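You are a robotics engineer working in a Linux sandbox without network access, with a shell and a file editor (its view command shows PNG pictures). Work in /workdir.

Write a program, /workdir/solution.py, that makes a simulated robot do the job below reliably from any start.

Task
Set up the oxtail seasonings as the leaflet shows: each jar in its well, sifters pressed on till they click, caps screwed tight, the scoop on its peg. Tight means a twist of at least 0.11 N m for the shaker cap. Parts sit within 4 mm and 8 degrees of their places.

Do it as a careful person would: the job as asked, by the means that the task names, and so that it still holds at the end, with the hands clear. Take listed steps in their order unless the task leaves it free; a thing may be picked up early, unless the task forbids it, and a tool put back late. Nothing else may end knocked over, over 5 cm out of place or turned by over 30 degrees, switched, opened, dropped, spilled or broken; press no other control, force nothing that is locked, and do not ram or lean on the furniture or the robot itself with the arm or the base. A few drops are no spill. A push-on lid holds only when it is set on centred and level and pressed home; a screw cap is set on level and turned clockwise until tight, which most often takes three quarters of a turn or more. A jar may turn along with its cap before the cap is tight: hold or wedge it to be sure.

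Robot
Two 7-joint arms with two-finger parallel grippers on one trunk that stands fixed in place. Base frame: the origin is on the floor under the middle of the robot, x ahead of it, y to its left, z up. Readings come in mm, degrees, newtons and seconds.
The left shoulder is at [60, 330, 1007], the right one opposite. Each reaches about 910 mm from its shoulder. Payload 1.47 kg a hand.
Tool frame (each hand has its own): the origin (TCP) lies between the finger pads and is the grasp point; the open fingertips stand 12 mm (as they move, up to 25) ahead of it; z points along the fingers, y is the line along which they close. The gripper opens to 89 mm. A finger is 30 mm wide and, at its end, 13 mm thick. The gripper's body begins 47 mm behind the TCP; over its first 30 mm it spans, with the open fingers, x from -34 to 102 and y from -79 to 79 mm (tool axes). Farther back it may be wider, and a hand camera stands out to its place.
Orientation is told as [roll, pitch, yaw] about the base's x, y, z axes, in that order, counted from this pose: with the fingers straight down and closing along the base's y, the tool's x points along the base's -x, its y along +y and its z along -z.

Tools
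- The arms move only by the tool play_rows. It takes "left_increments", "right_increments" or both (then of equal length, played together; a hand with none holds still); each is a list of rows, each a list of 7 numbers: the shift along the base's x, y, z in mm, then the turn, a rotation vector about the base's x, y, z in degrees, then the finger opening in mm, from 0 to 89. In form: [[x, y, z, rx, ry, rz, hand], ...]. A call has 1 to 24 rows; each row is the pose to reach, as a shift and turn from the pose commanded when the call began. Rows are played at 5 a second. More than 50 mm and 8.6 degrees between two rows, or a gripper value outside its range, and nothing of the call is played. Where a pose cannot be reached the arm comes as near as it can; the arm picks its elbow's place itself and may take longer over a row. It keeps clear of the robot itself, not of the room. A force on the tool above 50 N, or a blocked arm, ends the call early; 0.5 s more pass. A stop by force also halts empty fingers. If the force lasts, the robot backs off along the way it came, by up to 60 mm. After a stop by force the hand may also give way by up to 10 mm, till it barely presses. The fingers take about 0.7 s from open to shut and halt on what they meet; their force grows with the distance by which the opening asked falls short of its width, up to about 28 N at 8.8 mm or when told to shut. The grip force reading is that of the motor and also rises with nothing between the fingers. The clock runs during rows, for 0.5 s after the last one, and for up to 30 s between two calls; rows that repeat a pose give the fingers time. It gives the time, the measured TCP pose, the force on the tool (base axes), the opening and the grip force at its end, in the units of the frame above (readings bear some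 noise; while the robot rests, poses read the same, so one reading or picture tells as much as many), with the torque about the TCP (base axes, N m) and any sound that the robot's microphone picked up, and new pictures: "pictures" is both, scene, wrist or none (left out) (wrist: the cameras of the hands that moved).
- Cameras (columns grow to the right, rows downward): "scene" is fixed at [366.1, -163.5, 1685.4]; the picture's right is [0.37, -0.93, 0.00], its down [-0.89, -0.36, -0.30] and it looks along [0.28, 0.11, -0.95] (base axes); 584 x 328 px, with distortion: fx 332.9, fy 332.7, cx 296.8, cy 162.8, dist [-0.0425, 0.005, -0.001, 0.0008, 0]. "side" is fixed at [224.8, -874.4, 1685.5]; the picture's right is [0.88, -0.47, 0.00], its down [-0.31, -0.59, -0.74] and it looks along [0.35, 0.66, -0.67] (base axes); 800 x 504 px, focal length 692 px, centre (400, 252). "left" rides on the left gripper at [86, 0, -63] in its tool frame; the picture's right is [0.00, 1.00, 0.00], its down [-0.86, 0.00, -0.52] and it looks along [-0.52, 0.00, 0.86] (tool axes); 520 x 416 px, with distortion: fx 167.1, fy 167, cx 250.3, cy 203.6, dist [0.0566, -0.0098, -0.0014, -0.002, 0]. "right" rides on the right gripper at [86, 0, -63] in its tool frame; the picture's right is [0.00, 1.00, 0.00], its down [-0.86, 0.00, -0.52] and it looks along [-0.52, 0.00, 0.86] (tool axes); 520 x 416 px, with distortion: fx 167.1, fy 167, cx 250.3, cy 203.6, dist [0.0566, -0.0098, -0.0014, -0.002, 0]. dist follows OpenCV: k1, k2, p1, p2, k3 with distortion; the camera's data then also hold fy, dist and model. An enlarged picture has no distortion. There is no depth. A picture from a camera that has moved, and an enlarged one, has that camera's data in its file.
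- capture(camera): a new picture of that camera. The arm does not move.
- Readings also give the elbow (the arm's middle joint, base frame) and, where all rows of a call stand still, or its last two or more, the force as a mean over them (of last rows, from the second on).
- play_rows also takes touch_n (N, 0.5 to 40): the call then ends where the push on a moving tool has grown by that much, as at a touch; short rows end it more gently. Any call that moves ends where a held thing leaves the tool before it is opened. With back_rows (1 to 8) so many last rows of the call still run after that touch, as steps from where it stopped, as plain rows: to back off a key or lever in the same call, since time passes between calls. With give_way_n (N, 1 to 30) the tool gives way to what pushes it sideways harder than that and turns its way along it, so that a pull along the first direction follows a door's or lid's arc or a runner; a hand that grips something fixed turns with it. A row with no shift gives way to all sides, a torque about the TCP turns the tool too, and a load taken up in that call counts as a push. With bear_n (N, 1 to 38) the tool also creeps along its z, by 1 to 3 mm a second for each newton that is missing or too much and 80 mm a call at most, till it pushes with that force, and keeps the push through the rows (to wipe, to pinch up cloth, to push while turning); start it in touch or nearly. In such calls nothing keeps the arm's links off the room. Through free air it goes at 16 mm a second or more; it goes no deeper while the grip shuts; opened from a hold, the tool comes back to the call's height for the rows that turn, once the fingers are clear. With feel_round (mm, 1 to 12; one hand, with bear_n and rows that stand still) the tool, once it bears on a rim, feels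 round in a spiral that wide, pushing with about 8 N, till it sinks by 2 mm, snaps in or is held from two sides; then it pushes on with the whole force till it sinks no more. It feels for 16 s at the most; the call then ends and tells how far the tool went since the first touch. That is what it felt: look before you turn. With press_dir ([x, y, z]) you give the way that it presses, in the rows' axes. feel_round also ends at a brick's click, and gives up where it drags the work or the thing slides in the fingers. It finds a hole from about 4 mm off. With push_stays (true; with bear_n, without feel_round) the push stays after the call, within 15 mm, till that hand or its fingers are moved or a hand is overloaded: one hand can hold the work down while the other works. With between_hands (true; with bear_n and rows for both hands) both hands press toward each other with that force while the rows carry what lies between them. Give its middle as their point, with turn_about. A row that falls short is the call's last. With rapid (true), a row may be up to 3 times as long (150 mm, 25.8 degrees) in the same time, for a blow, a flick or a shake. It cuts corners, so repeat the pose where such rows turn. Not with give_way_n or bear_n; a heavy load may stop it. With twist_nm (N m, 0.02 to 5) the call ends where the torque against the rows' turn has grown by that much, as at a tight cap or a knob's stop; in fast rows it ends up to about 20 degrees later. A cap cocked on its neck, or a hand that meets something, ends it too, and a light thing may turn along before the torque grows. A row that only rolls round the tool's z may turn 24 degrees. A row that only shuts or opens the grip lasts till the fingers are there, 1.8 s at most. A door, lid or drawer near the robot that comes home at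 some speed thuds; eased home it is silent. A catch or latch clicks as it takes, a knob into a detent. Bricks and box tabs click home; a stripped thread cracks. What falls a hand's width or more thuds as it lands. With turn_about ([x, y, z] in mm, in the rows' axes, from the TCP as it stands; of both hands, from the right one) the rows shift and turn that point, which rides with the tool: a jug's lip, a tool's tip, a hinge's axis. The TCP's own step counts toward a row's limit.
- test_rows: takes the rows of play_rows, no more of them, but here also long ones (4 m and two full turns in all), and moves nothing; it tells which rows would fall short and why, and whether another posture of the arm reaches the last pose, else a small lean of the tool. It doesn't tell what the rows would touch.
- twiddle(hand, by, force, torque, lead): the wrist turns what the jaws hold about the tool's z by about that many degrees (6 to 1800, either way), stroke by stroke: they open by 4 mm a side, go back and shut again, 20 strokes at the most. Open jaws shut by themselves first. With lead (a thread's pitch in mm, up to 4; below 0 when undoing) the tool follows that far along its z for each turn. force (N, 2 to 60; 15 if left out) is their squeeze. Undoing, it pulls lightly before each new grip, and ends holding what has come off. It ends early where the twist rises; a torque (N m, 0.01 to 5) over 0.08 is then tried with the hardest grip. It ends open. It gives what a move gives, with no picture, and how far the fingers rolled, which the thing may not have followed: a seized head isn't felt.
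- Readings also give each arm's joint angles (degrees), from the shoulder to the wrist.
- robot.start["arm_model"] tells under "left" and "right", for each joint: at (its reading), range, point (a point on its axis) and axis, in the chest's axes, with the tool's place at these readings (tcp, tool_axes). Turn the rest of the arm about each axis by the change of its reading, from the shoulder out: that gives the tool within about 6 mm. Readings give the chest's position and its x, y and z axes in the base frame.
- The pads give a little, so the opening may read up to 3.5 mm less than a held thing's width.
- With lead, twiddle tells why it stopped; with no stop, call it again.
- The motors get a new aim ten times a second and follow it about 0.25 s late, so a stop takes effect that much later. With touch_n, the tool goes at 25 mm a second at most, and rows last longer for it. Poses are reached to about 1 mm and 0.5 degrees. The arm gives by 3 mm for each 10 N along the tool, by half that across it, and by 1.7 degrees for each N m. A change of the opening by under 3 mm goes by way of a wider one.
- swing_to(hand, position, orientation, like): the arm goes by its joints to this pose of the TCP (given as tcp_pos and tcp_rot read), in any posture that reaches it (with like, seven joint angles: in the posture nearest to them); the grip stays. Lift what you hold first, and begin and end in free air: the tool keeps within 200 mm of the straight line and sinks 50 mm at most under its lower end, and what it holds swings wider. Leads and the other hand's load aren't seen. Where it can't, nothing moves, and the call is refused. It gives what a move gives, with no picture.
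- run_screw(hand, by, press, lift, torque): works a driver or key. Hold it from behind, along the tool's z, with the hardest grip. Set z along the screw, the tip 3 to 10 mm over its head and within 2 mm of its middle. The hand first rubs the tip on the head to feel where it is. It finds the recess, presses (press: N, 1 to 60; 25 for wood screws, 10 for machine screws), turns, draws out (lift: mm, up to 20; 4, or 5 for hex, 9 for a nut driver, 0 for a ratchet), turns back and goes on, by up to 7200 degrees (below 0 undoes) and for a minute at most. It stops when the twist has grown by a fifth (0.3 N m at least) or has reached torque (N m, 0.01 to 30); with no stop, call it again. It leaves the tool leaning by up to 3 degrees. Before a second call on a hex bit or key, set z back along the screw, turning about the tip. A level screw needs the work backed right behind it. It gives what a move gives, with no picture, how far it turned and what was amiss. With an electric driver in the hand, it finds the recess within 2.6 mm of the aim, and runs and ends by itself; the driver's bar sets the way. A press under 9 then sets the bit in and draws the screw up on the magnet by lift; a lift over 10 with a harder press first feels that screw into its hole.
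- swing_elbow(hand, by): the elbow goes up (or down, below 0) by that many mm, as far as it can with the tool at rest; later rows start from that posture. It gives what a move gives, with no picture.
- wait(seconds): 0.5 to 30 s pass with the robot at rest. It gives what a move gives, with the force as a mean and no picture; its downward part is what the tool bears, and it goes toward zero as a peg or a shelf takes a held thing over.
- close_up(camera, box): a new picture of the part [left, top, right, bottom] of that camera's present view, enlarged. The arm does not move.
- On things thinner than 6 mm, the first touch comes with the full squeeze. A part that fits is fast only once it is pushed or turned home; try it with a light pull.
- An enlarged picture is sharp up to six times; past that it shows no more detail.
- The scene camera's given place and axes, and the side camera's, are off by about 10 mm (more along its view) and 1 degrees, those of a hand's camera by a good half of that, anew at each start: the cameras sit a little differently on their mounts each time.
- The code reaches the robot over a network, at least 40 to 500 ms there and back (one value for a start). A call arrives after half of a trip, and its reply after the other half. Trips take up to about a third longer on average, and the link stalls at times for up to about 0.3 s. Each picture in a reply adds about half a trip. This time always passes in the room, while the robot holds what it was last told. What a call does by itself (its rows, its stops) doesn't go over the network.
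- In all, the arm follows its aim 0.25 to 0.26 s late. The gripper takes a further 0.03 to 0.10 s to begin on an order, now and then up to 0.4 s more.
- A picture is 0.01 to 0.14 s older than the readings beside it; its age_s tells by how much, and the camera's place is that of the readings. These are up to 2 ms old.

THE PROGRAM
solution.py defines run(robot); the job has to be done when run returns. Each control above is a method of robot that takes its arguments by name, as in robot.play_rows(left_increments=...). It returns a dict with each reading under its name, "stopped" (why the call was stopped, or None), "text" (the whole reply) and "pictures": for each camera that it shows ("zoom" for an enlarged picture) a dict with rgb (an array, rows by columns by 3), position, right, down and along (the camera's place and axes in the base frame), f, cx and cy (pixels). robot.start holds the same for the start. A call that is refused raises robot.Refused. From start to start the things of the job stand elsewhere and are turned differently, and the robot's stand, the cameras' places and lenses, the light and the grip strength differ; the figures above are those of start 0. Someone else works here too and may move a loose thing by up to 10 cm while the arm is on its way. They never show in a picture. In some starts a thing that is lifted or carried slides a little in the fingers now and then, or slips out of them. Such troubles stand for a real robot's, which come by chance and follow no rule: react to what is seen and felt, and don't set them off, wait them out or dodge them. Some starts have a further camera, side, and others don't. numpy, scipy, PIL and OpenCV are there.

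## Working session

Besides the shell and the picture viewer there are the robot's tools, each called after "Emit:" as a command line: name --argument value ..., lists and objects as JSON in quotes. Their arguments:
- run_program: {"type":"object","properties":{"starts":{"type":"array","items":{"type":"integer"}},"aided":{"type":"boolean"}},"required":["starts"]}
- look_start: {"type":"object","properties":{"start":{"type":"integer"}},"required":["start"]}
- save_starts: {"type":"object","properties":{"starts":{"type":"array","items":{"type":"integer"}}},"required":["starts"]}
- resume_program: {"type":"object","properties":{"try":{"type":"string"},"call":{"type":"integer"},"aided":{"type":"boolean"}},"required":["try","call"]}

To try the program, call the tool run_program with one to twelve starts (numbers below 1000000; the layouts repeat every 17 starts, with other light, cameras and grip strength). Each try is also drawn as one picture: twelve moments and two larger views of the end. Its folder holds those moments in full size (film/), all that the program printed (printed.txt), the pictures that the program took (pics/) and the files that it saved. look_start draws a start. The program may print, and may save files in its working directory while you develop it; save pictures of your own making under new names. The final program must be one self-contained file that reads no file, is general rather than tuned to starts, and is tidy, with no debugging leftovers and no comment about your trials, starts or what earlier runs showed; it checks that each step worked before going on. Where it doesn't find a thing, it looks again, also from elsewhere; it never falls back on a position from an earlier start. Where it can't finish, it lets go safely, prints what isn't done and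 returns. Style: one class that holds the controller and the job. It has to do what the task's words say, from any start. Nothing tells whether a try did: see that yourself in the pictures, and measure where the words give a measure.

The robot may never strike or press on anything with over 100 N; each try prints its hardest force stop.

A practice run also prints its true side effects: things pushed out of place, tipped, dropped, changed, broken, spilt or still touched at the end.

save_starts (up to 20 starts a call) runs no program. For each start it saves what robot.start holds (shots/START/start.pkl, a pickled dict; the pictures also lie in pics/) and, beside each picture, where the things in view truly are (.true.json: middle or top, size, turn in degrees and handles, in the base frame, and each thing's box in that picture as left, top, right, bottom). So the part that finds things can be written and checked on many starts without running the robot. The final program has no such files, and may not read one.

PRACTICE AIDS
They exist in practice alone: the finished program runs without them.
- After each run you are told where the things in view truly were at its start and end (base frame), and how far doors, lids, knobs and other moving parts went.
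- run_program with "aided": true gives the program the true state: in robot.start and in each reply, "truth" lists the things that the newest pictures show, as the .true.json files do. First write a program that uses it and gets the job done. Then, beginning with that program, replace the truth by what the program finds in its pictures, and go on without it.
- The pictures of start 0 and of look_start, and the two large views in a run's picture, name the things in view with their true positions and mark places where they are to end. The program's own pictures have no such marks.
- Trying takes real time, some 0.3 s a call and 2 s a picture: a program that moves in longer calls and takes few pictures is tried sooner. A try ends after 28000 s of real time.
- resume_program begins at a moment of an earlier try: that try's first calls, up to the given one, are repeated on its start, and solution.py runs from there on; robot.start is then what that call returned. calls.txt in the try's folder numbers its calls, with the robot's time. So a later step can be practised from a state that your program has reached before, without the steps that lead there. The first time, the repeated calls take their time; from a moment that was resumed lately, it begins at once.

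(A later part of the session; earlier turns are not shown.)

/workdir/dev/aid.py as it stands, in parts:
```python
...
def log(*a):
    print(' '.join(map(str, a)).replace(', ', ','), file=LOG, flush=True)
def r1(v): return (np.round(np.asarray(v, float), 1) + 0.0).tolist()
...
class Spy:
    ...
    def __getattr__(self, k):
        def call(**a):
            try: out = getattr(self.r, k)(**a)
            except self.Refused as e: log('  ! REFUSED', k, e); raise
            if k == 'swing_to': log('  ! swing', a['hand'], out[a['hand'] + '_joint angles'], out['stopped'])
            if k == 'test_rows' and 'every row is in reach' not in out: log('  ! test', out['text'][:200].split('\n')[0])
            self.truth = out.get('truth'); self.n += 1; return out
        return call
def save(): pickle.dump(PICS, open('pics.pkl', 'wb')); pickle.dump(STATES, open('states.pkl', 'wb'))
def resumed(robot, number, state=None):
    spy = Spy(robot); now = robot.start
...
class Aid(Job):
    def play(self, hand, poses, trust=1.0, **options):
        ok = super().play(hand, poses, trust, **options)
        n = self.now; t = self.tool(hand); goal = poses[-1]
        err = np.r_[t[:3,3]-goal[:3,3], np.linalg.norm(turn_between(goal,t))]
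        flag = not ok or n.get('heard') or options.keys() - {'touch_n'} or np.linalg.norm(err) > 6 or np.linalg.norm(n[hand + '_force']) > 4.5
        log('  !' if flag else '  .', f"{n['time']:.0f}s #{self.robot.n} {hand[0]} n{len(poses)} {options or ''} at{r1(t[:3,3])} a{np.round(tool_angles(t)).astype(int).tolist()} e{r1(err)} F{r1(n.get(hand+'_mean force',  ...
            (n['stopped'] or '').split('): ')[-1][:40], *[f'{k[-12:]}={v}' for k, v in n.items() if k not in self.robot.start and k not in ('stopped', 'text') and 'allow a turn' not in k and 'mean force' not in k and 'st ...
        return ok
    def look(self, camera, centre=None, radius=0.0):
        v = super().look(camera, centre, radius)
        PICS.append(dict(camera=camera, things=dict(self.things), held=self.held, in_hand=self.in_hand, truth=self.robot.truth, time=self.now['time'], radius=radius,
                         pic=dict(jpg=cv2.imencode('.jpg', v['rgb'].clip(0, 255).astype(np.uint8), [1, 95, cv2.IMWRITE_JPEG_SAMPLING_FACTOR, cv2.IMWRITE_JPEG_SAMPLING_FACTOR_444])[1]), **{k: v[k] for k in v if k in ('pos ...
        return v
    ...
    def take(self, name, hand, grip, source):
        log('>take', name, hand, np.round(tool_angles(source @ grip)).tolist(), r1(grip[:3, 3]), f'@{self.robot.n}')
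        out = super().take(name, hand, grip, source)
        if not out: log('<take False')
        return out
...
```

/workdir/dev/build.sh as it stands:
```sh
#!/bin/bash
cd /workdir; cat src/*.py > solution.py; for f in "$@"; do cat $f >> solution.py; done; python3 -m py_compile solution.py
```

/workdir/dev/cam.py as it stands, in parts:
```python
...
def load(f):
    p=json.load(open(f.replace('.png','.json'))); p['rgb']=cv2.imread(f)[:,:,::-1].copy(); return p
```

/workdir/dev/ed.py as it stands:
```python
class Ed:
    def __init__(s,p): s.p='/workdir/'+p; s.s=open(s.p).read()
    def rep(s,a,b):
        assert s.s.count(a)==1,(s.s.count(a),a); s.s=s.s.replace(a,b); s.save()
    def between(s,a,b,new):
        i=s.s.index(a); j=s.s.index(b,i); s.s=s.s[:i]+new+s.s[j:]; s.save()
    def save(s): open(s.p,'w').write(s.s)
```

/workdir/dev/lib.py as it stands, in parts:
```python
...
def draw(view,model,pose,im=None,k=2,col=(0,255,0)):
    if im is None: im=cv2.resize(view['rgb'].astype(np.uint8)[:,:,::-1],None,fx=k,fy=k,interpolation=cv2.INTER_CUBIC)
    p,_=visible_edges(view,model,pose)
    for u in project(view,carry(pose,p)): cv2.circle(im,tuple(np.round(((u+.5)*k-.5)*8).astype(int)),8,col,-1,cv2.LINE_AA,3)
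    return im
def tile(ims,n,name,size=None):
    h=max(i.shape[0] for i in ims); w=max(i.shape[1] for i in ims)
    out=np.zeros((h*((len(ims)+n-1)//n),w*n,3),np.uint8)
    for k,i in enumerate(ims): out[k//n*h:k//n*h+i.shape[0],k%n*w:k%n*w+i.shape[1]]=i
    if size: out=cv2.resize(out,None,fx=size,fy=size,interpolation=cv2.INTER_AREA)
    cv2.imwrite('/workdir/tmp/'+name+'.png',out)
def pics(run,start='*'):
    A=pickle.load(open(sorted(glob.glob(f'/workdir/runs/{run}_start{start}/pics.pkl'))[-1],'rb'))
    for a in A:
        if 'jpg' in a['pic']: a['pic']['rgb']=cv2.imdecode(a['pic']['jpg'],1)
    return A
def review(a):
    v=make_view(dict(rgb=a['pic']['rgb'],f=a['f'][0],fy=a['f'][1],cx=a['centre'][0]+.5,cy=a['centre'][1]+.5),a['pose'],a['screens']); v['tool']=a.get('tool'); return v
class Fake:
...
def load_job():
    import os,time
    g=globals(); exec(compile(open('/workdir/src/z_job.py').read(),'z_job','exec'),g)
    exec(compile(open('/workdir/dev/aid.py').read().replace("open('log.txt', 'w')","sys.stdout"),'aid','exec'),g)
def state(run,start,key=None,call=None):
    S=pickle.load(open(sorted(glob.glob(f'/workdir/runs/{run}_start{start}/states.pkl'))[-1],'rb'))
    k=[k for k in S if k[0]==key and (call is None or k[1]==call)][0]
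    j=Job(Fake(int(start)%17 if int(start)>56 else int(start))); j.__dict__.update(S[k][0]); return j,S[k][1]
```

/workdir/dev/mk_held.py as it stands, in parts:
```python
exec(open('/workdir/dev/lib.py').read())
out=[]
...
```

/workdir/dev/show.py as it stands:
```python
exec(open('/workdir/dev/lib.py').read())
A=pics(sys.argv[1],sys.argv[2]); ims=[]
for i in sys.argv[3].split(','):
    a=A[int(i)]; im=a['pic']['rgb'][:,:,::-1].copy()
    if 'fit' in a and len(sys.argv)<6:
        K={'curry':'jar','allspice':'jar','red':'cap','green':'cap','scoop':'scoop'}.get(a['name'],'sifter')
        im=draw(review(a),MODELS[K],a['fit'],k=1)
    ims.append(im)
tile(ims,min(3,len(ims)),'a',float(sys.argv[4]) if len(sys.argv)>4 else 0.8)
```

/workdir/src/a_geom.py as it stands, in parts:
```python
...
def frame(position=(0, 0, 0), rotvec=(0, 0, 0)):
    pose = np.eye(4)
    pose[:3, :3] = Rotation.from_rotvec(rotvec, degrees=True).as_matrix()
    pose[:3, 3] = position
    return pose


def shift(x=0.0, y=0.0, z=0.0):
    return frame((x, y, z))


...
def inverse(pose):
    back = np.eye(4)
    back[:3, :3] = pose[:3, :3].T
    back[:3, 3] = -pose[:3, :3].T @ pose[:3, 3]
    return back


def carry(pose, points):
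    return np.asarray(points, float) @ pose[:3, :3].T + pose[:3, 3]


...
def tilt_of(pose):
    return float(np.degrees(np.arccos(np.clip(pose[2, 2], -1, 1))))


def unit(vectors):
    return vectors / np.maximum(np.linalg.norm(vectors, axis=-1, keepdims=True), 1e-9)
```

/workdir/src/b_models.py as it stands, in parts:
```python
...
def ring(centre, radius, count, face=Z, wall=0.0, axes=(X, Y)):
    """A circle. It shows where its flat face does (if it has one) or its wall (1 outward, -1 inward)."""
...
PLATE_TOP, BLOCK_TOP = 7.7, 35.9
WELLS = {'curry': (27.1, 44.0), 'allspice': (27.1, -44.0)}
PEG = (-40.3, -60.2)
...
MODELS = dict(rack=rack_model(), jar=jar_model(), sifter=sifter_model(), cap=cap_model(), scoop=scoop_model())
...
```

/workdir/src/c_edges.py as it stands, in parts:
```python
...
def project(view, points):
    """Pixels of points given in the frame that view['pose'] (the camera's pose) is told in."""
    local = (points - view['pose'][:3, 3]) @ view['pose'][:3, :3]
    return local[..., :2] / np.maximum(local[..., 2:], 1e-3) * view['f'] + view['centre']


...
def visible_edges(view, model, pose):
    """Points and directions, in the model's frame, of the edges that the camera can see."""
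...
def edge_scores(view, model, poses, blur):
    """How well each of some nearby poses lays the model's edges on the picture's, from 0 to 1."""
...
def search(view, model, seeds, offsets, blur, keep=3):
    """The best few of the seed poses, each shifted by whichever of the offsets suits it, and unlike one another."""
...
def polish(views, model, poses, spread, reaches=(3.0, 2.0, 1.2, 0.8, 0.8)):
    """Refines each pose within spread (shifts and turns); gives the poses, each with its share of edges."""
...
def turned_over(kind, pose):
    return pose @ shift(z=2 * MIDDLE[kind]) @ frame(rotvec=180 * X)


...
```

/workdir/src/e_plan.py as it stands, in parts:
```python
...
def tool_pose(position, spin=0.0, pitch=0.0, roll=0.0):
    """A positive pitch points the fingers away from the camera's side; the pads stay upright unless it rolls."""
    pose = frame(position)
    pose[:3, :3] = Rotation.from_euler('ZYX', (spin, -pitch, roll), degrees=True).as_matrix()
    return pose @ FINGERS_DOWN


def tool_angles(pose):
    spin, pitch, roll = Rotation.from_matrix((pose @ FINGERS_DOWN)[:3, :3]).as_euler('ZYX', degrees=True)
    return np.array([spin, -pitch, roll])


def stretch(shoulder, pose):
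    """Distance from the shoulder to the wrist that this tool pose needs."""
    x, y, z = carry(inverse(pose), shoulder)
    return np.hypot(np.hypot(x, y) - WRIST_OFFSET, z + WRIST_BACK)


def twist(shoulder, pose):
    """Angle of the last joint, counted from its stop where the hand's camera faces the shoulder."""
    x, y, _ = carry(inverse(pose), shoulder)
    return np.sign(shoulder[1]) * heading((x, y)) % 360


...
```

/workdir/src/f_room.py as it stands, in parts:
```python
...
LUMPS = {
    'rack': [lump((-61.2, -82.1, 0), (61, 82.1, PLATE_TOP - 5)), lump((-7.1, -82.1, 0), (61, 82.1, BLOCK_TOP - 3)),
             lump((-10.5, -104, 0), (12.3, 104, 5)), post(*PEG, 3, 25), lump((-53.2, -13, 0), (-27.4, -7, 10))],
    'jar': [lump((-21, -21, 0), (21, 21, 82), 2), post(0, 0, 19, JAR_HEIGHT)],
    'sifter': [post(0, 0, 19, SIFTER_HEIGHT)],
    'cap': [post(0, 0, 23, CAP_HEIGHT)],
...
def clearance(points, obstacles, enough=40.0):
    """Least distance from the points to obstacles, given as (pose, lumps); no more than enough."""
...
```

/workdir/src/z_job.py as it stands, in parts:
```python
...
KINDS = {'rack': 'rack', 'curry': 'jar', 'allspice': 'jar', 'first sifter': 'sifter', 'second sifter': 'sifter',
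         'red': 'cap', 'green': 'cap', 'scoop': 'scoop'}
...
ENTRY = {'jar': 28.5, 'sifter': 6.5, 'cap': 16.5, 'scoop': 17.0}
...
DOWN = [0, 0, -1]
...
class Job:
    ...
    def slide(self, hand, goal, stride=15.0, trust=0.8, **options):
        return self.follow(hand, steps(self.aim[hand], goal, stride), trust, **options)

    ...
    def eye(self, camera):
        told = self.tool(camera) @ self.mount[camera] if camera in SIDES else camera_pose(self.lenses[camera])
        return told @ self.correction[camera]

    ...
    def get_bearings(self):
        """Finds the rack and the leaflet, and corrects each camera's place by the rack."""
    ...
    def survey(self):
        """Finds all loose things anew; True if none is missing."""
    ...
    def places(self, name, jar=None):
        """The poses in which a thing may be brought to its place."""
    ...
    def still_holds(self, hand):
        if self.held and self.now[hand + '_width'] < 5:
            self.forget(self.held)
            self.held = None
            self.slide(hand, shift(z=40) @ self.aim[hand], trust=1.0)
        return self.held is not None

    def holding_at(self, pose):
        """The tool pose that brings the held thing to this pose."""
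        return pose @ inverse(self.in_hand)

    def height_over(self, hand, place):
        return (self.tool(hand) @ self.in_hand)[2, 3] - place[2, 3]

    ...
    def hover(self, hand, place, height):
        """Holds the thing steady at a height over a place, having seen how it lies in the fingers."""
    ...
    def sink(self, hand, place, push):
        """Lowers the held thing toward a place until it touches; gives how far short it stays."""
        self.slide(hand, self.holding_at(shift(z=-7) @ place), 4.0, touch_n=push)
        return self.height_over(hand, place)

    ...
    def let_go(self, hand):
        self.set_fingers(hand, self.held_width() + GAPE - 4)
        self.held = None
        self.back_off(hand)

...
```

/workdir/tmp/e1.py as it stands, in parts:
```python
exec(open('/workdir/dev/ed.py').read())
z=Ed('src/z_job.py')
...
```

View /workdir/tmp/a.png

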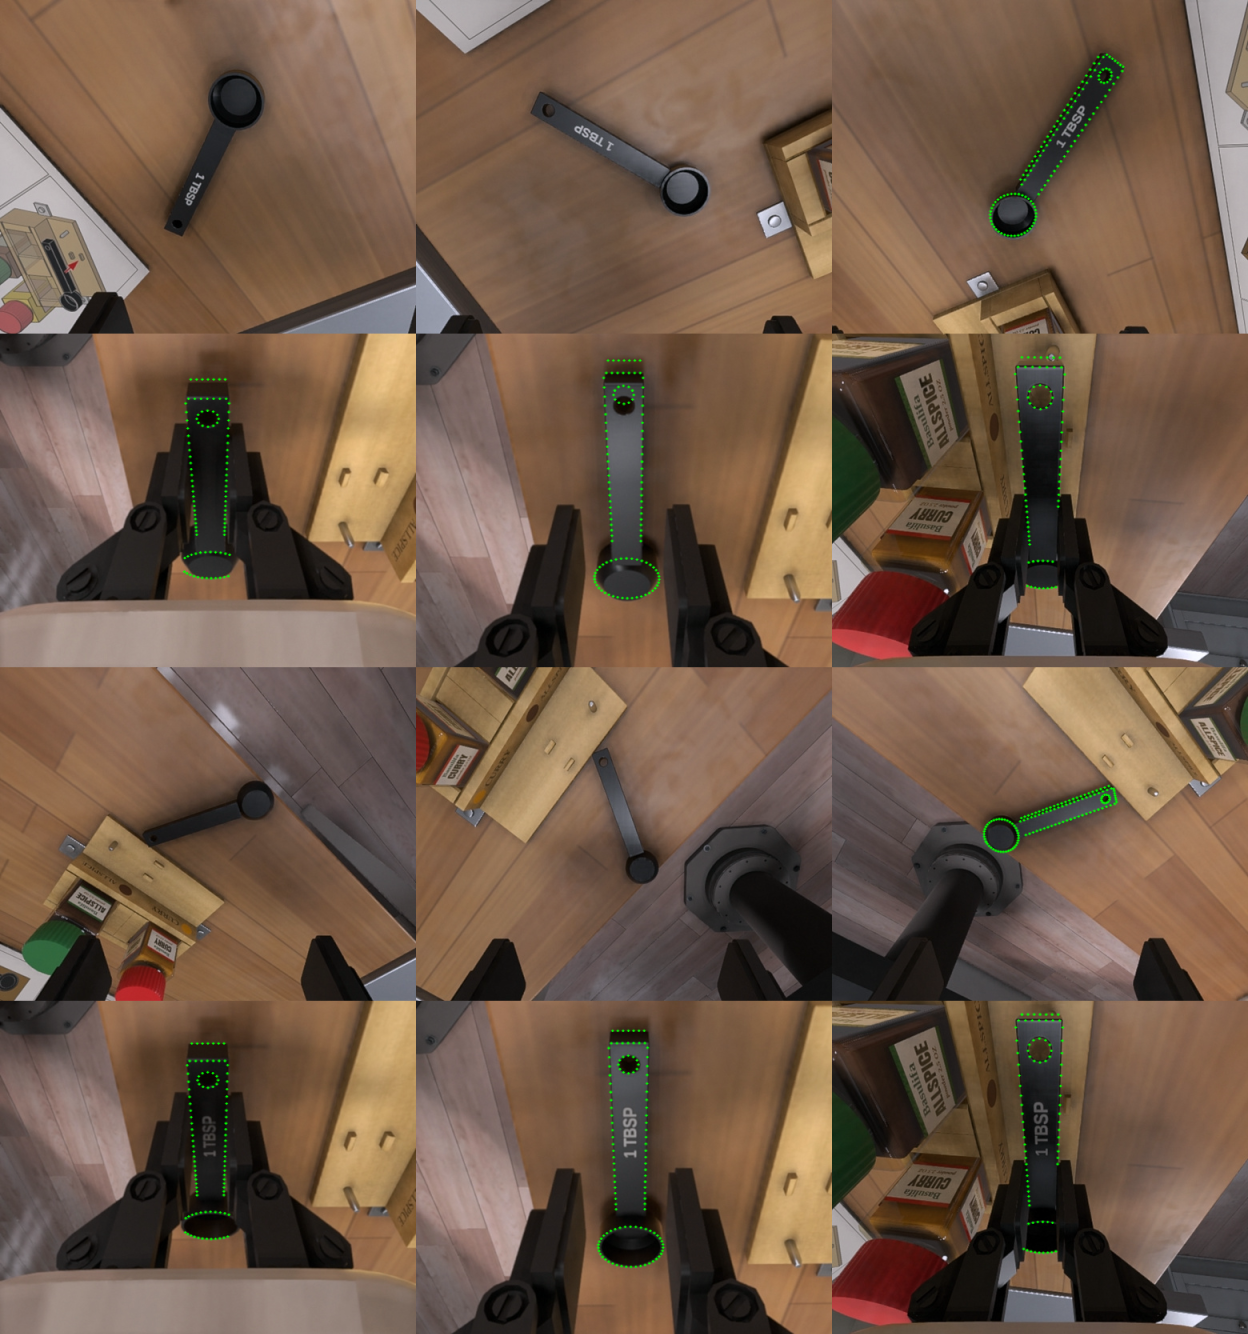

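```bash
cd /workdir && cat > dev/fit_scoop.py <<'EOF'
exec(open('/workdir/dev/lib.py').read())
A=pics('031',117)
U=[review(A[i]) for i in (49,50,51)]; D=[review(A[i]) for i in (70,71,72)]
m=MODELS['scoop']
pu=turned_over('scoop',A[51]['fit']); pd=A[72]['fit']
for V,p in ((U,pu),(U,A[51]['fit']),(D,pd),(D,turned_over('scoop',pd))):
    q,s=polish(V,m,[p],(5,5,5,10,10,10))[0]; print(q[:3,3],tilt_of(q),s,[len(visible_edges(v,m,q)[0]) for v in V])
pu=polish(U,m,[pu],(5,5,5,10,10,10))[0][0]
# rings: radius/height scan
for V,p,name in ((U,pu,'up'),(D,pd,'down')):
    best=[]
    for r in np.arange(8,19.1,.5):
        for z in np.arange(-4,22,1.):
          for x in (-51.5,-50.5,-49.5):
            mm=dict(edges=ring((x,0,z),r,40,Z if name=='up' else -Z))
            best.append((np.mean([edge_scores(v,mm,p[None],0.4)[0] for v in V]),r,z,x))
    best.sort(reverse=True); out=[]
    for b in best:
        if all(abs(b[1]-o[1])>1.1 or abs(b[2]-o[2])>5 for o in out): out.append(b)
    print(name,np.round(out[:5],2).tolist())
ims=[]
for V,p in ((U,pu),(D,pd)):
    for v in V:
        im=draw(v,m,p,k=2); c=project(v,carry(p,(0,0,6)))*2; x,y=np.clip(c.astype(int)-260,0,None); ims.append(np.clip(im[y:y+520,x:x+520]*1.0,0,255).astype(np.uint8))
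tile(ims,3,'a',0.9)
EOF
python3 dev/fit_scoop.py
```

```text
[793.99 235.84 737.26] 2.8774870393010197 0.7948443556633612 [107, 107, 131]
[793.11 235.81 752.03] 179.9454655626277 0.7665453853653896 [107, 107, 131]
[567.38  56.88 752.86] 179.71039922110072 0.777960096073815 [131, 107, 131]
[567.85  56.5  737.44] 3.3552420080868752 0.6843832489120354 [131, 107, 131]
up [[0.78, 16.5, 21.0, -49.5], [0.72, 12.0, 7.0, -50.5], [0.71, 18.0, 18.0, -50.5], [0.65, 13.5, 4.0, -51.5], [0.63, 16.5, 15.0, -51.5]]
down [[0.63, 18.0, 4.0, -51.5], [0.62, 15.0, -4.0, -51.5], [0.6, 17.5, -2.0, -50.5], [0.59, 13.5, -4.0, -50.5], [0.57, 18.5, 10.0, -51.5]]
```

View /workdir/tmp/a.png

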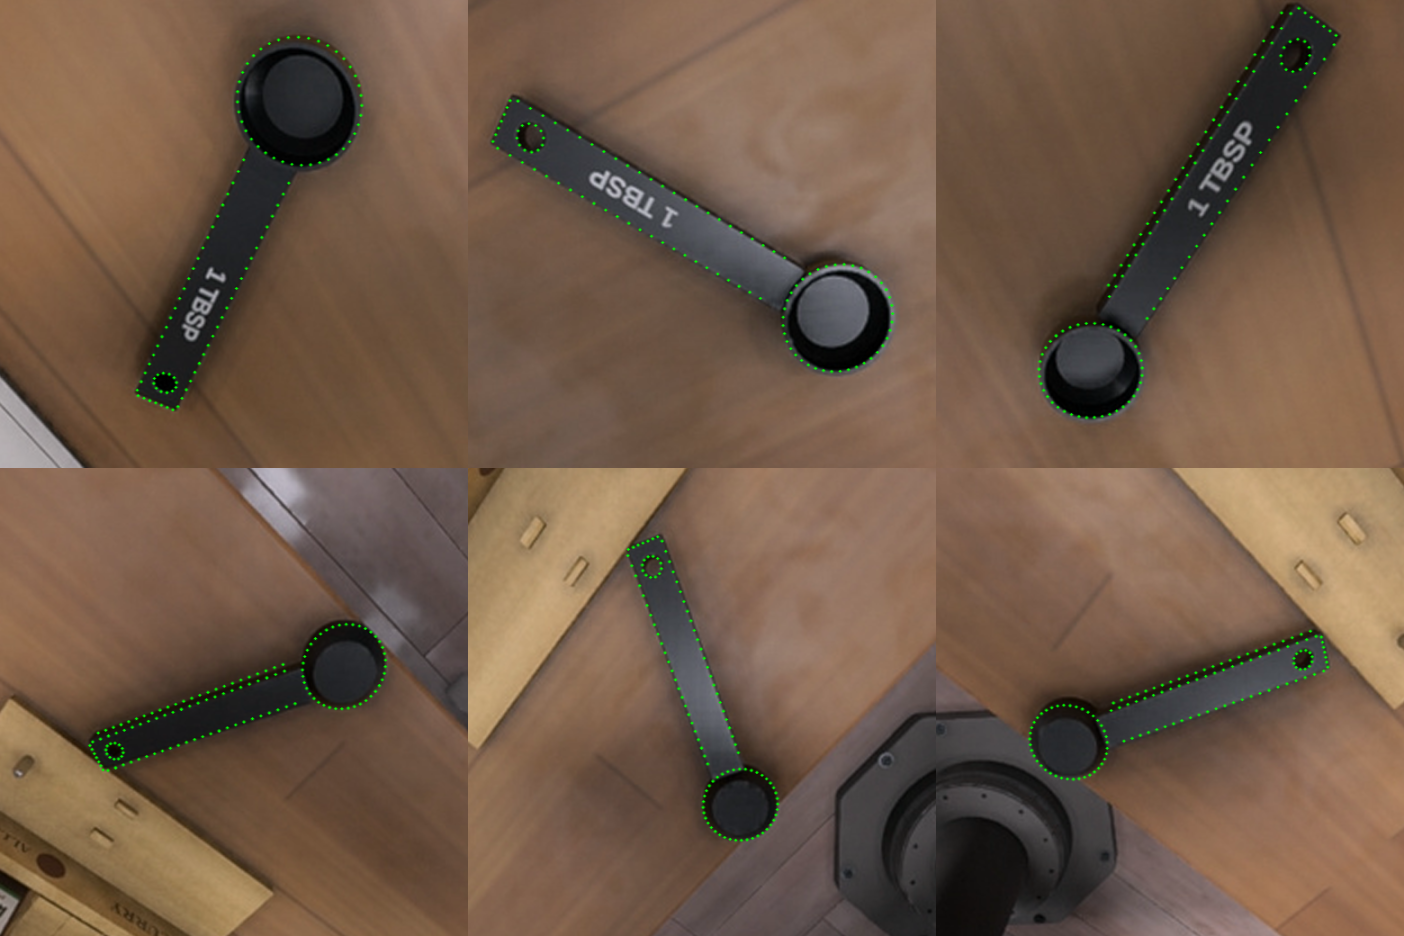

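```bash
cd /workdir && python3 - <<'EOF'
import glob,re
for f in sorted(glob.glob('runs/02[5-9]_start*/log.txt')+glob.glob('runs/03*_start*/log.txt')):
    L=open(f).read().split('\n'); out=[]; grip=''
    for i,l in enumerate(L):
        if l.startswith('>take scoop'): grip=l.split()[2][0]+l.split()[3]+l.split()[4]
        if l.startswith('>seat_scoop'):
            s=[]
            for k in L[i+1:i+12]:
                if not k.startswith('  '): break
                m=re.search(r"touch_n': 3.* e\[([^]]*)\]",k)
                if m: e=eval(m[1]); s.append(f'{e[2]-7:.0f}')
            if grip: out.append(grip); grip=''
            out.append('/'.join(s))
    if out: print(f[5:-8].replace('_start',':'),' '.join(out))
EOF
```

```text
025:1 r[90.0,5.0,0.0][-10.3,0.0,29.2] 2
025:2 l[94.0,5.0,0.0][-10.3,0.0,29.2] 4
025:4 l[-101.0,5.0,0.0][-10.3,0.0,29.2] 2
025:5 l[-90.0,5.0,-0.0][-10.3,0.0,29.2] 2
025:6 l[109.0,5.0,0.0][-10.3,0.0,29.2] 5 6 5 18 l[90.0,5.0,0.0][-10.3,0.0,29.2] 2
025:7 r[150.0,5.0,0.0][-10.3,0.0,29.2] 3
026:10 l[-82.0,5.0,0.0][-10.3,0.0,29.2] 4
026:11 l[157.0,5.0,0.0][-10.3,0.0,29.2] 4 3
026:12 l[-158.0,5.0,0.0][-10.3,0.0,29.2] 16 16 4
026:13 l[90.0,5.0,-0.0][-10.3,0.0,29.2] 3
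026:14 l[-171.0,-5.0,0.0][-10.3,0.0,29.2] 3
026:15 l[-148.0,-25.0,0.0][29.7,0.0,32.0] 2
026:16 l[50.0,5.0,-0.0][-10.3,0.0,29.2] 2
026:8 l[-90.0,5.0,-0.0][-10.3,0.0,29.2] 15 4 3
026:9 l[-158.0,-5.0,-0.0][-10.3,0.0,29.2] 14 16 14 16 r[-90.0,5.0,0.0][-10.3,0.0,29.2] 2
027:100 l[-147.0,-25.0,-0.0][29.7,0.0,32.0] 2
027:102 l[164.0,-5.0,-0.0][-10.3,0.0,29.2] 6/6/6/5/5 2
027:103 r[90.0,5.0,0.0][-10.3,0.0,29.2] 2
027:105 l[129.0,-5.0,0.0][-10.3,0.0,29.2] 4
027:106 l[-133.0,5.0,0.0][-10.3,0.0,29.2] 4/4
027:107 l[-90.0,5.0,-0.0][-10.3,0.0,29.2] 2
027:108 l[110.0,5.0,-0.0][-10.3,0.0,29.2] 4/2
027:109 r[149.0,5.0,0.0][-10.3,0.0,29.2] 2
027:110 l[-90.0,5.0,-0.0][-10.3,0.0,29.2] 3
027:111 l[-158.0,-5.0,-0.0][-10.3,0.0,29.2] 3
029:101 l[50.0,5.0,0.0][-10.3,0.0,29.2] 2
029:104 l[95.0,5.0,0.0][-10.3,0.0,29.2] 3
029:112 l[-82.0,5.0,0.0][-10.3,0.0,29.2] 5/4/5/3
029:113 l[157.0,5.0,-0.0][-10.3,0.0,29.2] 4
030:2 l[94.0,5.0,0.0][-10.3,0.0,29.2] 2
030:4 l[-101.0,5.0,0.0][-10.3,0.0,29.2] 4/7/8/8/3
031:114 l[-158.0,5.0,-0.0][-10.3,0.0,29.2] 3
031:115 l[91.0,5.0,-0.0][-10.3,0.0,29.2] 5/5/5/5/6 5/6/6/5/6 3
031:116 l[-171.0,-5.0,-0.0][-10.3,0.0,29.2] 15 3
031:117 l[-90.0,5.0,-0.0][-10.3,0.0,29.2] 21 21 21 20 20 l[-90.0,5.0,-0.0][-10.3,0.0,29.2] 5/6/8/6/5 4/6/4/8/5 19 4/5/4/5/4 18 4/3
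031:118 l[50.0,5.0,-0.0][-10.3,0.0,29.2] 2
031:119 l[165.0,-5.0,-0.0][-10.3,0.0,29.2] 12 15
031:121 l[94.0,5.0,0.0][-10.3,0.0,29.2] 6/5/6/4
031:122 l[128.0,-5.0,-0.0][-10.3,0.0,29.2] 13 14 14 13 13 13 l[-90.0,4.0,1.0][-10.3,0.0,29.2] 4
031:123 l[-102.0,5.0,0.0][-10.3,0.0,29.2] 5/2
031:124 l[-90.0,5.0,-0.0][-10.3,0.0,29.2] 2
031:125 l[109.0,5.0,0.0][-10.3,0.0,29.2] 9/8/4/6/4
```

```bash
cd /workdir && cat > tmp/e2.py <<'EOF'
exec(open('/workdir/dev/ed.py').read())
a=Ed('dev/aid.py')
a.rep("            self.truth = out.get('truth'); self.n += 1; return out\n","            self.truth = out.get('truth'); self.n += 1\n            if self.n > 1100 or out.get('time', 0) > 2600: raise RuntimeError('practice cut off')\n            return out\n")
EOF
python3 tmp/e2.py; cat > dev/e6.py <<'EOF'


class Exp(Aid):
    def true_scoop(self, hand):
        self.look(hand); t = [t for t in self.robot.truth if t['name'] == 'measuring scoop']
        return t and (r1(carry(inverse(self.things['rack']), t[0]['centre']) - (PEG[0], -0.2, PLATE_TOP + 9)), t[0]['yaw'], t[0]['tilt'])
    def work(self):
        self.get_bearings(); self.survey()
        rack = self.things['rack']
        for jar in WELLS:
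            KINDS['x' + jar] = 'jar'; self.things['x' + jar] = self.places(jar)[0] @ shift(z=6)
        _, plan = self.plan('scoop', self.places('scoop'))
        if plan is None: return 'no plan'
        hand, grip, source, place = plan
        if not self.take('scoop', hand, grip, source): return 'take'
        for k, off in enumerate(((0, 0), (2, 0), (0, 2), (-2, 0), (0, -2), (1.5, 1.5))):
            aimed = shift(*off) @ place
            if not self.hover(hand, aimed, ENTRY['scoop'] + 4): return 'hover'
            s = self.sink(hand, aimed, 3); out = [f'{s:.1f}']
            if k == 0: out.append(self.true_scoop(hand))
            for _ in range(2):
                base = self.holding_at(shift(z=self.height_over(hand, aimed)) @ aimed)
                way = [shift(r * np.cos(a), r * np.sin(a)) @ base for r, a in zip(np.linspace(1.2, 3.2, 20), np.radians(np.arange(20) * 45))] + [base] * 3
                self.play(hand, way, bear_n=2, press_dir=DOWN)
                out += [f'b{self.height_over(hand, aimed):.1f}', r1(self.now[hand + '_force'])]
                if not self.still_holds(hand): return 'lost'
                if self.height_over(hand, aimed) < 3.0: break
            log('EXP', off, *out, self.true_scoop(hand))
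            self.slide(hand, shift(z=25) @ self.aim[hand], 6.0)
        self.hover(hand, place, 21); self.sink(hand, place, 3); self.let_go(hand)
def run(robot):
    try: Exp(Spy(robot)).run()
    finally: save()
EOF
dev/build.sh dev/aid.py dev/e6.py
```

```text
(no output)
```

Emit:
run_program --starts '[2,10,14,15]' --aided true

```text
start 2: the program ran to its end; ended at 276 s after 142 calls; force stops 0; side effects: none; picture: runs/032_start2/film.png
truly, at the start (base frame, mm): square curry jar middle [638.0, 242.0, 790.0], turned -121.0 degrees; square allspice jar middle [728.0, 268.0, 790.0], turned -13.0 degrees; measuring scoop middle [570.0, 51.0, 749.0], turned -86.0 degrees; sifter middle [859.0, -173.0, 744.0], turned -180.0 degrees; shaker cap middle [697.0, -313.0, 751.0], turned 64.0 degrees; sifter middle [605.0, -255.0, 744.0], turned -84.0 degrees; shaker cap middle [571.0, -115.0, 751.0], turned 92.0 degrees; pepper sauce pot middle [595.0, 690.0, 756.0], turned -90.0 degrees; large curried oxtail piece middle [586.0, -424.0, 761.0], turned 131.0 degrees
truly, at the end (base frame, mm): square curry jar middle [638.0, 242.0, 790.0], turned -121.0 degrees; square allspice jar middle [728.0, 268.0, 790.0], turned -13.0 degrees; measuring scoop middle [654.0, 60.0, 757.0], turned -91.0 degrees; sifter middle [859.0, -173.0, 744.0], turned -180.0 degrees; shaker cap middle [697.0, -313.0, 751.0], turned 64.0 degrees; sifter middle [605.0, -255.0, 744.0], turned -84.0 degrees; shaker cap middle [571.0, -115.0, 751.0], turned 92.0 degrees; small curried oxtail piece middle [583.0, -498.0, 761.0], turned -70.0 degrees; large curried oxtail piece middle [586.0, -424.0, 761.0], turned 131.0 degrees; large curried oxtail piece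 middle [587.0, -575.0, 761.0], turned 64.0 degrees; butcher tray middle [620.0, -500.0, 747.0], turned -90.0 degrees; large curried oxtail piece middle [654.0, -500.0, 761.0], turned -3.0 degrees
All steps are done.

start 10: the program ran to its end; ended at 109 s after 53 calls; force stops 0; side effects: none; picture: runs/032_start10/film.png
truly, at the start (base frame, mm): square curry jar middle [764.0, 205.0, 790.0], turned 66.0 degrees; square allspice jar middle [828.0, 283.0, 790.0], turned 168.0 degrees; measuring scoop middle [677.0, 277.0, 749.0], turned 98.0 degrees; sifter middle [562.0, 138.0, 744.0], turned 30.0 degrees; shaker cap middle [624.0, -184.0, 751.0], turned -175.0 degrees; sifter middle [672.0, -286.0, 744.0], turned 25.0 degrees; shaker cap middle [555.0, -49.0, 751.0], turned -159.0 degrees; large curried oxtail piece middle [586.0, -425.0, 761.0], turned 131.0 degrees
truly, at the end (base frame, mm): square curry jar middle [764.0, 205.0, 790.0], turned 66.0 degrees; square allspice jar middle [828.0, 283.0, 790.0], turned 168.0 degrees; measuring scoop middle [677.0, 277.0, 749.0], turned 98.0 degrees; sifter middle [562.0, 138.0, 744.0], turned 30.0 degrees; shaker cap middle [624.0, -184.0, 751.0], turned -175.0 degrees; sifter middle [672.0, -286.0, 744.0], turned 25.0 degrees; shaker cap middle [555.0, -49.0, 751.0], turned -159.0 degrees; small curried oxtail piece middle [582.0, -499.0, 761.0], turned -70.0 degrees; large curried oxtail piece middle [586.0, -425.0, 761.0], turned 131.0 degrees; large curried oxtail piece middle [586.0, -575.0, 761.0], turned 64.0 degrees; butcher tray middle [620.0, -500.0, 747.0], turned -90.0 degrees; large curried oxtail piece middle [654.0, -500.0, 761.0], turned -3.0 degrees; pepper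 sauce pot middle [595.0, 690.0, 756.0], turned -90.0 degrees
Not done: no plan

start 14: the program ran to its end; ended at 117 s after 53 calls; force stops 0; side effects: none; picture: runs/032_start14/film.png
truly, at the start (base frame, mm): square curry jar middle [555.0, 190.0, 790.0], turned -158.0 degrees; square allspice jar middle [816.0, 335.0, 790.0], turned -133.0 degrees; measuring scoop middle [712.0, 238.0, 749.0], turned -171.0 degrees; sifter middle [569.0, 60.0, 744.0], turned 45.0 degrees; shaker cap middle [771.0, -247.0, 751.0], turned 107.0 degrees; sifter middle [829.0, -2.0, 744.0], turned -7.0 degrees; shaker cap middle [642.0, -114.0, 751.0], turned 32.0 degrees; large curried oxtail piece middle [586.0, -424.0, 761.0], turned 131.0 degrees; large curried oxtail piece middle [654.0, -425.0, 761.0], turned -70.0 degrees; small curried oxtail piece middle [583.0, -498.0, 761.0], turned -70.0 degrees
truly, at the end (base frame, mm): square curry jar middle [555.0, 190.0, 790.0], turned -158.0 degrees; square allspice jar middle [816.0, 335.0, 790.0], turned -133.0 degrees; measuring scoop middle [712.0, 238.0, 749.0], turned -171.0 degrees; sifter middle [569.0, 60.0, 744.0], turned 45.0 degrees; shaker cap middle [771.0, -247.0, 751.0], turned 107.0 degrees; sifter middle [829.0, -2.0, 744.0], turned -7.0 degrees; shaker cap middle [642.0, -114.0, 751.0], turned 32.0 degrees; small curried oxtail piece middle [583.0, -498.0, 761.0], turned -70.0 degrees; large curried oxtail piece middle [587.0, -575.0, 761.0], turned 64.0 degrees; large curried oxtail piece middle [586.0, -424.0, 761.0], turned 131.0 degrees; butcher tray middle [620.0, -500.0, 747.0], turned -90.0 degrees; large curried oxtail piece middle [654.0, -500.0, 761.0],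 turned -3.0 degrees
Not done: no plan

start 15: the program ran to its end; ended at 99 s after 52 calls; force stops 0; side effects: none; picture: runs/032_start15/film.png
truly, at the start (base frame, mm): square curry jar middle [573.0, 59.0, 790.0], turned 162.0 degrees; square allspice jar middle [632.0, 255.0, 790.0], turned 66.0 degrees; measuring scoop middle [790.0, 231.0, 749.0], turned 32.0 degrees; sifter middle [706.0, -94.0, 744.0], turned 178.0 degrees; shaker cap middle [565.0, -114.0, 751.0], turned 23.0 degrees; sifter middle [757.0, -187.0, 744.0], turned 22.0 degrees; shaker cap middle [679.0, -246.0, 751.0], turned 169.0 degrees; large curried oxtail piece middle [586.0, -424.0, 761.0], turned 131.0 degrees; large curried oxtail piece middle [654.0, -425.0, 761.0], turned -70.0 degrees; small curried oxtail piece middle [583.0, -498.0, 761.0], turned -70.0 degrees; butcher tray middle [620.0, -500.0, 747.0], turned -90.0 degrees; large curried oxtail piece middle [654.0, -500.0, 761.0], turned -3.0 degrees; large curried oxtail piece middle [587.0, -575.0, 761.0], turned 64.0 degrees
truly, at the end (base frame, mm): square curry jar middle [573.0, 59.0, 790.0], turned 162.0 degrees; square allspice jar middle [632.0, 255.0, 790.0], turned 66.0 degrees; measuring scoop middle [790.0, 231.0, 749.0], turned 32.0 degrees; sifter middle [706.0, -94.0, 744.0], turned 178.0 degrees; shaker cap middle [565.0, -114.0, 751.0], turned 23.0 degrees; sifter middle [757.0, -187.0, 744.0], turned 22.0 degrees; shaker cap middle [679.0, -246.0, 751.0], turned 169.0 degrees; small curried oxtail piece middle [583.0, -498.0, 761.0], turned -70.0 degrees; large curried oxtail piece middle [586.0, -424.0, 761.0], turned 131.0 degrees; large curried oxtail piece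 middle [587.0, -575.0, 761.0], turned 64.0 degrees; butcher tray middle [620.0, -500.0, 747.0], turned -90.0 degrees; large curried oxtail piece middle [654.0, -500.0, 761.0], turned -3.0 degrees
Not done: no plan
```

```bash
cd /workdir && grep -h "EXP\|held" runs/032_start2/log.txt | cut -c1-200; grep bear runs/032_start2/log.txt | cut -c1-260 | head -4
```

```text
  p22 held True 0.89 [-0.4,-0.1,0.0] 0 prior off[0.8,1.5,0.1] yaw-0 tilt6/6 now off[0.7,1.1,-0.2] yaw0 tilt6/6
EXP (0,0) 0.9 ([-0.1,-0.2,1.9],-90.0,6) b0.7 [0.4,0.0,2.1] ([-1.1,-0.2,1.9],-90.0,6)
  p25 held True 0.85 [0.3,0.1,-0.2] 1 prior off[0.2,0.8,-0.9] yaw0 tilt6/6 now off[0.3,0.8,-0.6] yaw0 tilt6/6
EXP (2,0) 15.7 b6.4 [-2.9,0.0,1.3] b3.4 [-3.5,0.4,1.5] ([-0.1,-0.2,3.9],-90.0,6)
  p27 held True 0.84 [-0.4,0.1,-0.3] 1 prior off[0.1,1.3,-1.0] yaw-0 tilt6/6 now off[0.2,0.9,-1.1] yaw-0 tilt6/6
EXP (0,2) 15.4 b8.1 [-0.9,-2.3,-0.1] b1.7 [-1.6,-4.9,1.9] ([-1.1,-0.2,2.9],-90.0,6)
  p29 held True 0.88 [-1.0,-0.2,0.5] 2 prior off[0.4,0.3,1.0] yaw0 tilt6/6 now off[0.3,0.3,-0.1] yaw0 tilt6/6
EXP (-2,0) 4.7 b0.6 [6.0,0.1,1.2] ([-1.1,-0.2,1.9],-90.0,6)
  p31 held True 0.87 [0.6,-0.4,-0.3] 1 prior off[1.0,0.7,-0.6] yaw-0 tilt6/6 now off[0.6,0.7,0.0] yaw0 tilt6/6
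EXP (0,-2) 1.2 b1.1 [1.7,2.2,0.3] ([-1.1,-2.2,1.9],-90.0,6)
  p33 held True 0.86 [0.2,-0.2,0.2] 1 prior off[0.5,0.4,-1.0] yaw0 tilt6/6 now off[0.4,0.8,-0.9] yaw0 tilt6/6
EXP (1.5,1.5) 14.7 b7.9 [-1.2,-3.2,0.6] b4.1 [-2.8,-4.3,2.1] ([0.9,-0.2,4.9],-91.0,6)
  p35 held True 0.87 [-0.6,0.7,0.1] 1 prior off[-0.8,1.4,-0.1] yaw1 tilt6/7 now off[-0.1,1.1,-0.6] yaw0 tilt6/7
  ! 153s #75 r n23 {'bear_n': 2,'press_dir': [0,0,-1]} at[650.7,17.5,778.5] a[-83,-49,9] e[-0.1,0.8,-0.3,0.1] F[0.6,-0.4,2.0] T[0.05,0.04,0.03] w16.2 j[1,51,26] 
  ! 170s #85 r n23 {'bear_n': 2,'press_dir': [0,0,-1]} at[651.8,17.9,784.4] a[-83,-49,9] e[-1.0,0.9,-9.3,0.2] F[-1.9,-0.3,0.7] T[-0.04,0.08,-0.05] w16.2 j[1,51,26] 
  ! 175s #86 r n23 {'bear_n': 2,'press_dir': [0,0,-1]} at[651.8,17.4,781.2] a[-83,-49,9] e[-1.0,0.4,-3.3,0.3] F[-3.5,0.1,1.3] T[0.05,0.1,-0.02] w16.2 j[1,51,27] 
  ! 192s #96 r n23 {'bear_n': 2,'press_dir': [0,0,-1]} at[651.0,17.8,785.8] a[-83,-49,9] e[0.2,-1.3,-7.2,0.1] F[-0.9,-2.4,0.0] T[-0.1,0.01,-0.05] w16.2 j[0,51,28] 
```

```bash
cd /workdir && cat > tmp/t.py <<'EOF'
exec(open('/workdir/dev/lib.py').read()); load_job()
S=pickle.load(open('/workdir/runs/031_start120/states.pkl','rb')) if glob.glob('/workdir/runs/031_start120/states.pkl') else None
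print([k for k in S][:14])
j,a=state('031','120','hover',64)
sh=j.shoulder['left']
for pos,ang in (((640.5,-195.3,783),(90,-57,0)),((642.8,-198.4,787.3),(89,-58,-1)),((646.4,-199.9,790.2),(89,-58,-1))):
    T=tool_pose(pos,*ang); W=carry(T,-247*Z); d=unit(carry(inverse(T),sh)*(1,1,0)); J=carry(T,-247*Z+76*d)
    seg=lambda a,b: a+np.linspace(0,1,30)[:,None]*(b-a)
    ob=[(p,LUMPS[KINDS[k]]) for k,p in j.things.items() if KINDS[k]=='jar']
    print(W,J,stretch(sh,T),twist(sh,T),clearance(seg(W,J),ob,200),clearance(seg(J,sh),ob,200))
print(Fake(1).start['arm_model']['left'])
for k in S:
    if k[0]=='hover' and k[1]<90:
        j,a=state('031','120',*k); g=j.holding_at(shift(z=28)@a[1]); print(k,g[:3,3],tool_angles(g),stretch(sh,g),twist(sh,g))
EOF
python3 tmp/t.py; grep "test" runs/031_start120/log.txt | head -3
```

```text
[('survey', 45), ('put_aside', 53), ('grasp', 59), ('set_down', 64), ('hover', 64), ('survey', 85), ('inspect', 94), ('inspect', 103), ('inspect', 115), ('inspect', 125), ('inspect', 143), ('inspect', 152), ('inspect', 162), ('inspect', 172)]
[640.5   11.85 917.53] [565.57  18.76 906.88] 602.0545772433144 99.61308009845082 68.383294343779 68.383294343779
[642.15  11.08 918.17] [567.11  17.32 907.8 ] 603.9481586342846 98.62929797186916 69.52222273095008 69.52222273095008
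[645.75   9.58 921.07] [570.77  16.   910.42] 607.2813313183257 98.88438598202357 72.22075968539131 72.22075968539131
{'at': [66.46, -16.03, -41.38, 112.56, -10.69, 79.79, -151.86], 'range': [[-175.0, 175.0], [-116.0, 118.0], [-175.0, 175.0], [-3.0, 181.0], [-175.0, 175.0], [-95.0, 178.0], [-175.0, 175.0]], 'point': [[60.0, 330.0, 0.0], [60.0, 330.0, 0.0], [27.7, 404.2, 281.6], [74.6, 383.3, 292.5], [390.6, 230.8, 306.7], [390.6, 230.8, 306.7], [457.6, 195.0, 209.7]], 'axis': [[0.0, 0.0, -1.0], [0.9168, 0.3993, 0.0], [0.1103, -0.2532, -0.9611], [0.4341, 0.8822, -0.1826], [-0.868, 0.4639, 0.1773], [0.4713, 0.882, 0.0], [0.0001, -0.0001, 1.0]], 'slides': [False, False, False, False, False, False, False], 'tcp': [457.6, 195.0, 59.9], 'tool_axes': [[-1.0, -0.0003, 0.0001], [-0.0003, 1.0, 0.0001], [-0.0001, 0.0001, -1.0]]}
('hover', 64) [ 640.   -200.65  798.92] [ 90. -40.   0.] 619.1943359297813 115.19101172371015
  ! test left hand would fall short: row 6 (row 6: the arm is stretched; short by 54.0 mm and 0.0 degrees; no clear posture reaches the last pose from here; it does with the tool turned by [-21.0,-21.0,0.0] 
  ! test left hand would fall short: row 15,16 (row 15: the arm is stretched; short by 66.0 mm and 0.0 degrees; no clear posture reaches the last pose from here; it does with the tool turned by [-21.0,-21.0,
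  ! test left hand would fall short: row 13 (row 13: the arm is stretched; short by 61.0 mm and 0.0 degrees; no clear posture reaches the last pose from here; it does with the tool turned by [-19.0,-23.0,0.0
```

```bash
cd /workdir && grep -E "#6[4-9] |#70 " runs/031_start120/log.txt | grep -o "#[0-9]* \|j\[[^]]*\]\|the arm was blocked.*" | tr '\n' ' '; echo; sed -n 66,72p runs/031_start120/calls.txt | cut -c1-200; cat > tmp/t.py <<'EOF'
exec(open('/workdir/dev/lib.py').read())
m=Fake(1).start['arm_model']['left']
def fk(js):
    T=np.eye(4); pts=[]
    for p,ax,at,j in zip(m['point'],m['axis'],m['at'],js):
        pts.append(carry(T,p)+(0,0,1007)); T=T@frame(p,np.array(ax)*(j-at))@frame(-np.array(p))
    return np.array(pts)
import re
for l in open('/workdir/runs/031_start120/log.txt'):
    if re.search(r'#(66|68|69|70) ',l): js=eval(re.search(r' j(\[[^]]*\])',l)[1]); print(js,fk(js+[0]*4)[2:4].round())
EOF
python3 tmp/t.py
```

```text
#64  j[8,69,22] #66  j[22,68,28] #68  j[9,74,46] #69  j[9,75,46] #70  j[9,75,47] the arm was blocked (forearm on somethin ,up to 58 N= r arm so far=57 N stops so far=1 
66 129.0 s play_rows
67 129.1 s close_up
68 132.4 s play_rows
69 133.7 s play_rows
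70 135.0 s play_rows
71 140.0 s test_rows
72 140.6 s test_rows
[22, 68, 28] [[ 312.  228. 1117.]
 [ 319.  199. 1074.]]
[9, 74, 46] [[ 338.  286. 1088.]
 [ 342.  247. 1053.]]
[9, 75, 46] [[ 340.  286. 1083.]
 [ 343.  247. 1048.]]
[9, 75, 47] [[ 340.  286. 1083.]
 [ 343.  246. 1048.]]
```

```bash
cd /workdir && for s in 031_start117 031_start115 027_start106; do grep -B7 "left the tool" runs/$s/log.txt | grep -E "grasp|left the tool|w1[0-9]\.|w[34][0-9]\.[0-9] .*n3  " | sed -E "s/ j\[[^]]*\]//" | cut -c1-220; echo; done; cat > tmp/t.py <<'EOF'
exec(open('/workdir/dev/lib.py').read()); load_job()
j,a=state('031','119','put_aside',313)
p=j.things['scoop']; print(inverse(j.things['rack'])@p)
EOF
python3 tmp/t.py; python3 dev/show.py 031 119 56,57,58 1.0
```

```text
>grasp scoop left [30,0,32] [789,231,740] @272
  . 566s #276 l n3  at[813.7,246.6,772.2] a[-148,-25,0] e[-0.2,-0.3,0.2,0.3] F[0.0,0.2,-0.1] T[0.01,-0.04,0.02] w16.0 
  ! 569s #278 l n5  at[814.0,248.1,796.1] a[-148,-25,0] e[-0.2,0.7,-40.8,0.1] F[-1.1,0.2,-0.2] T[-0.02,-0.02,0.0] w0.2 the held thing left the tool; the comman

>grasp scoop left [34,0,29] [758,169,739] @346
  . 688s #350 l n3  at[747.1,201.3,769.1] a[-71,5,0] e[-0.1,0.3,0.3,0.0] F[-0.1,-0.2,0.0] T[-0.05,-0.01,0.0] w15.9 
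  ! 690s #352 l n5  at[747.9,201.3,792.9] a[-71,5,0] e[0.1,0.1,-40.3,0.0] F[-0.1,0.5,0.7] T[0.0,-0.03,-0.03] w0.0 the held thing left the tool; the comman

  ! 179s #88 l n19  at[578.0,270.3,872.0] a[143,-5,0] e[-143.5,204.2,2.0,36.7] F[-0.3,-1.2,0.1] T[0.12,0.0,-0.02] w0.0 the held thing left the tool; the comman
  . 566s #280 l n3  at[714.0,343.5,769.7] a[-102,5,0] e[0.4,0.6,0.3,0.4] F[0.0,0.2,0.0] T[-0.01,-0.02,-0.01] w16.0 
  . 568s #281 l n5  at[715.0,343.8,796.0] a[-102,5,0] e[1.4,0.9,1.6,0.1] F[-0.1,-0.2,0.0] T[0.0,0.0,0.0] w16.0 
  ! 572s #283 l n20  at[697.1,280.0,940.6] a[-150,5,-2] e[15.5,52.1,0.4,39.1] F[0.2,0.4,-0.3] T[0.02,-0.01,-0.01] w0.0 the held thing left the tool; the comman heard=thud

[[ -0.24   0.94   0.25 -42.84]
 [ -0.97  -0.23  -0.08 -11.31]
 [ -0.01  -0.27   0.96  10.32]
 [  0.     0.     0.     1.  ]]
```

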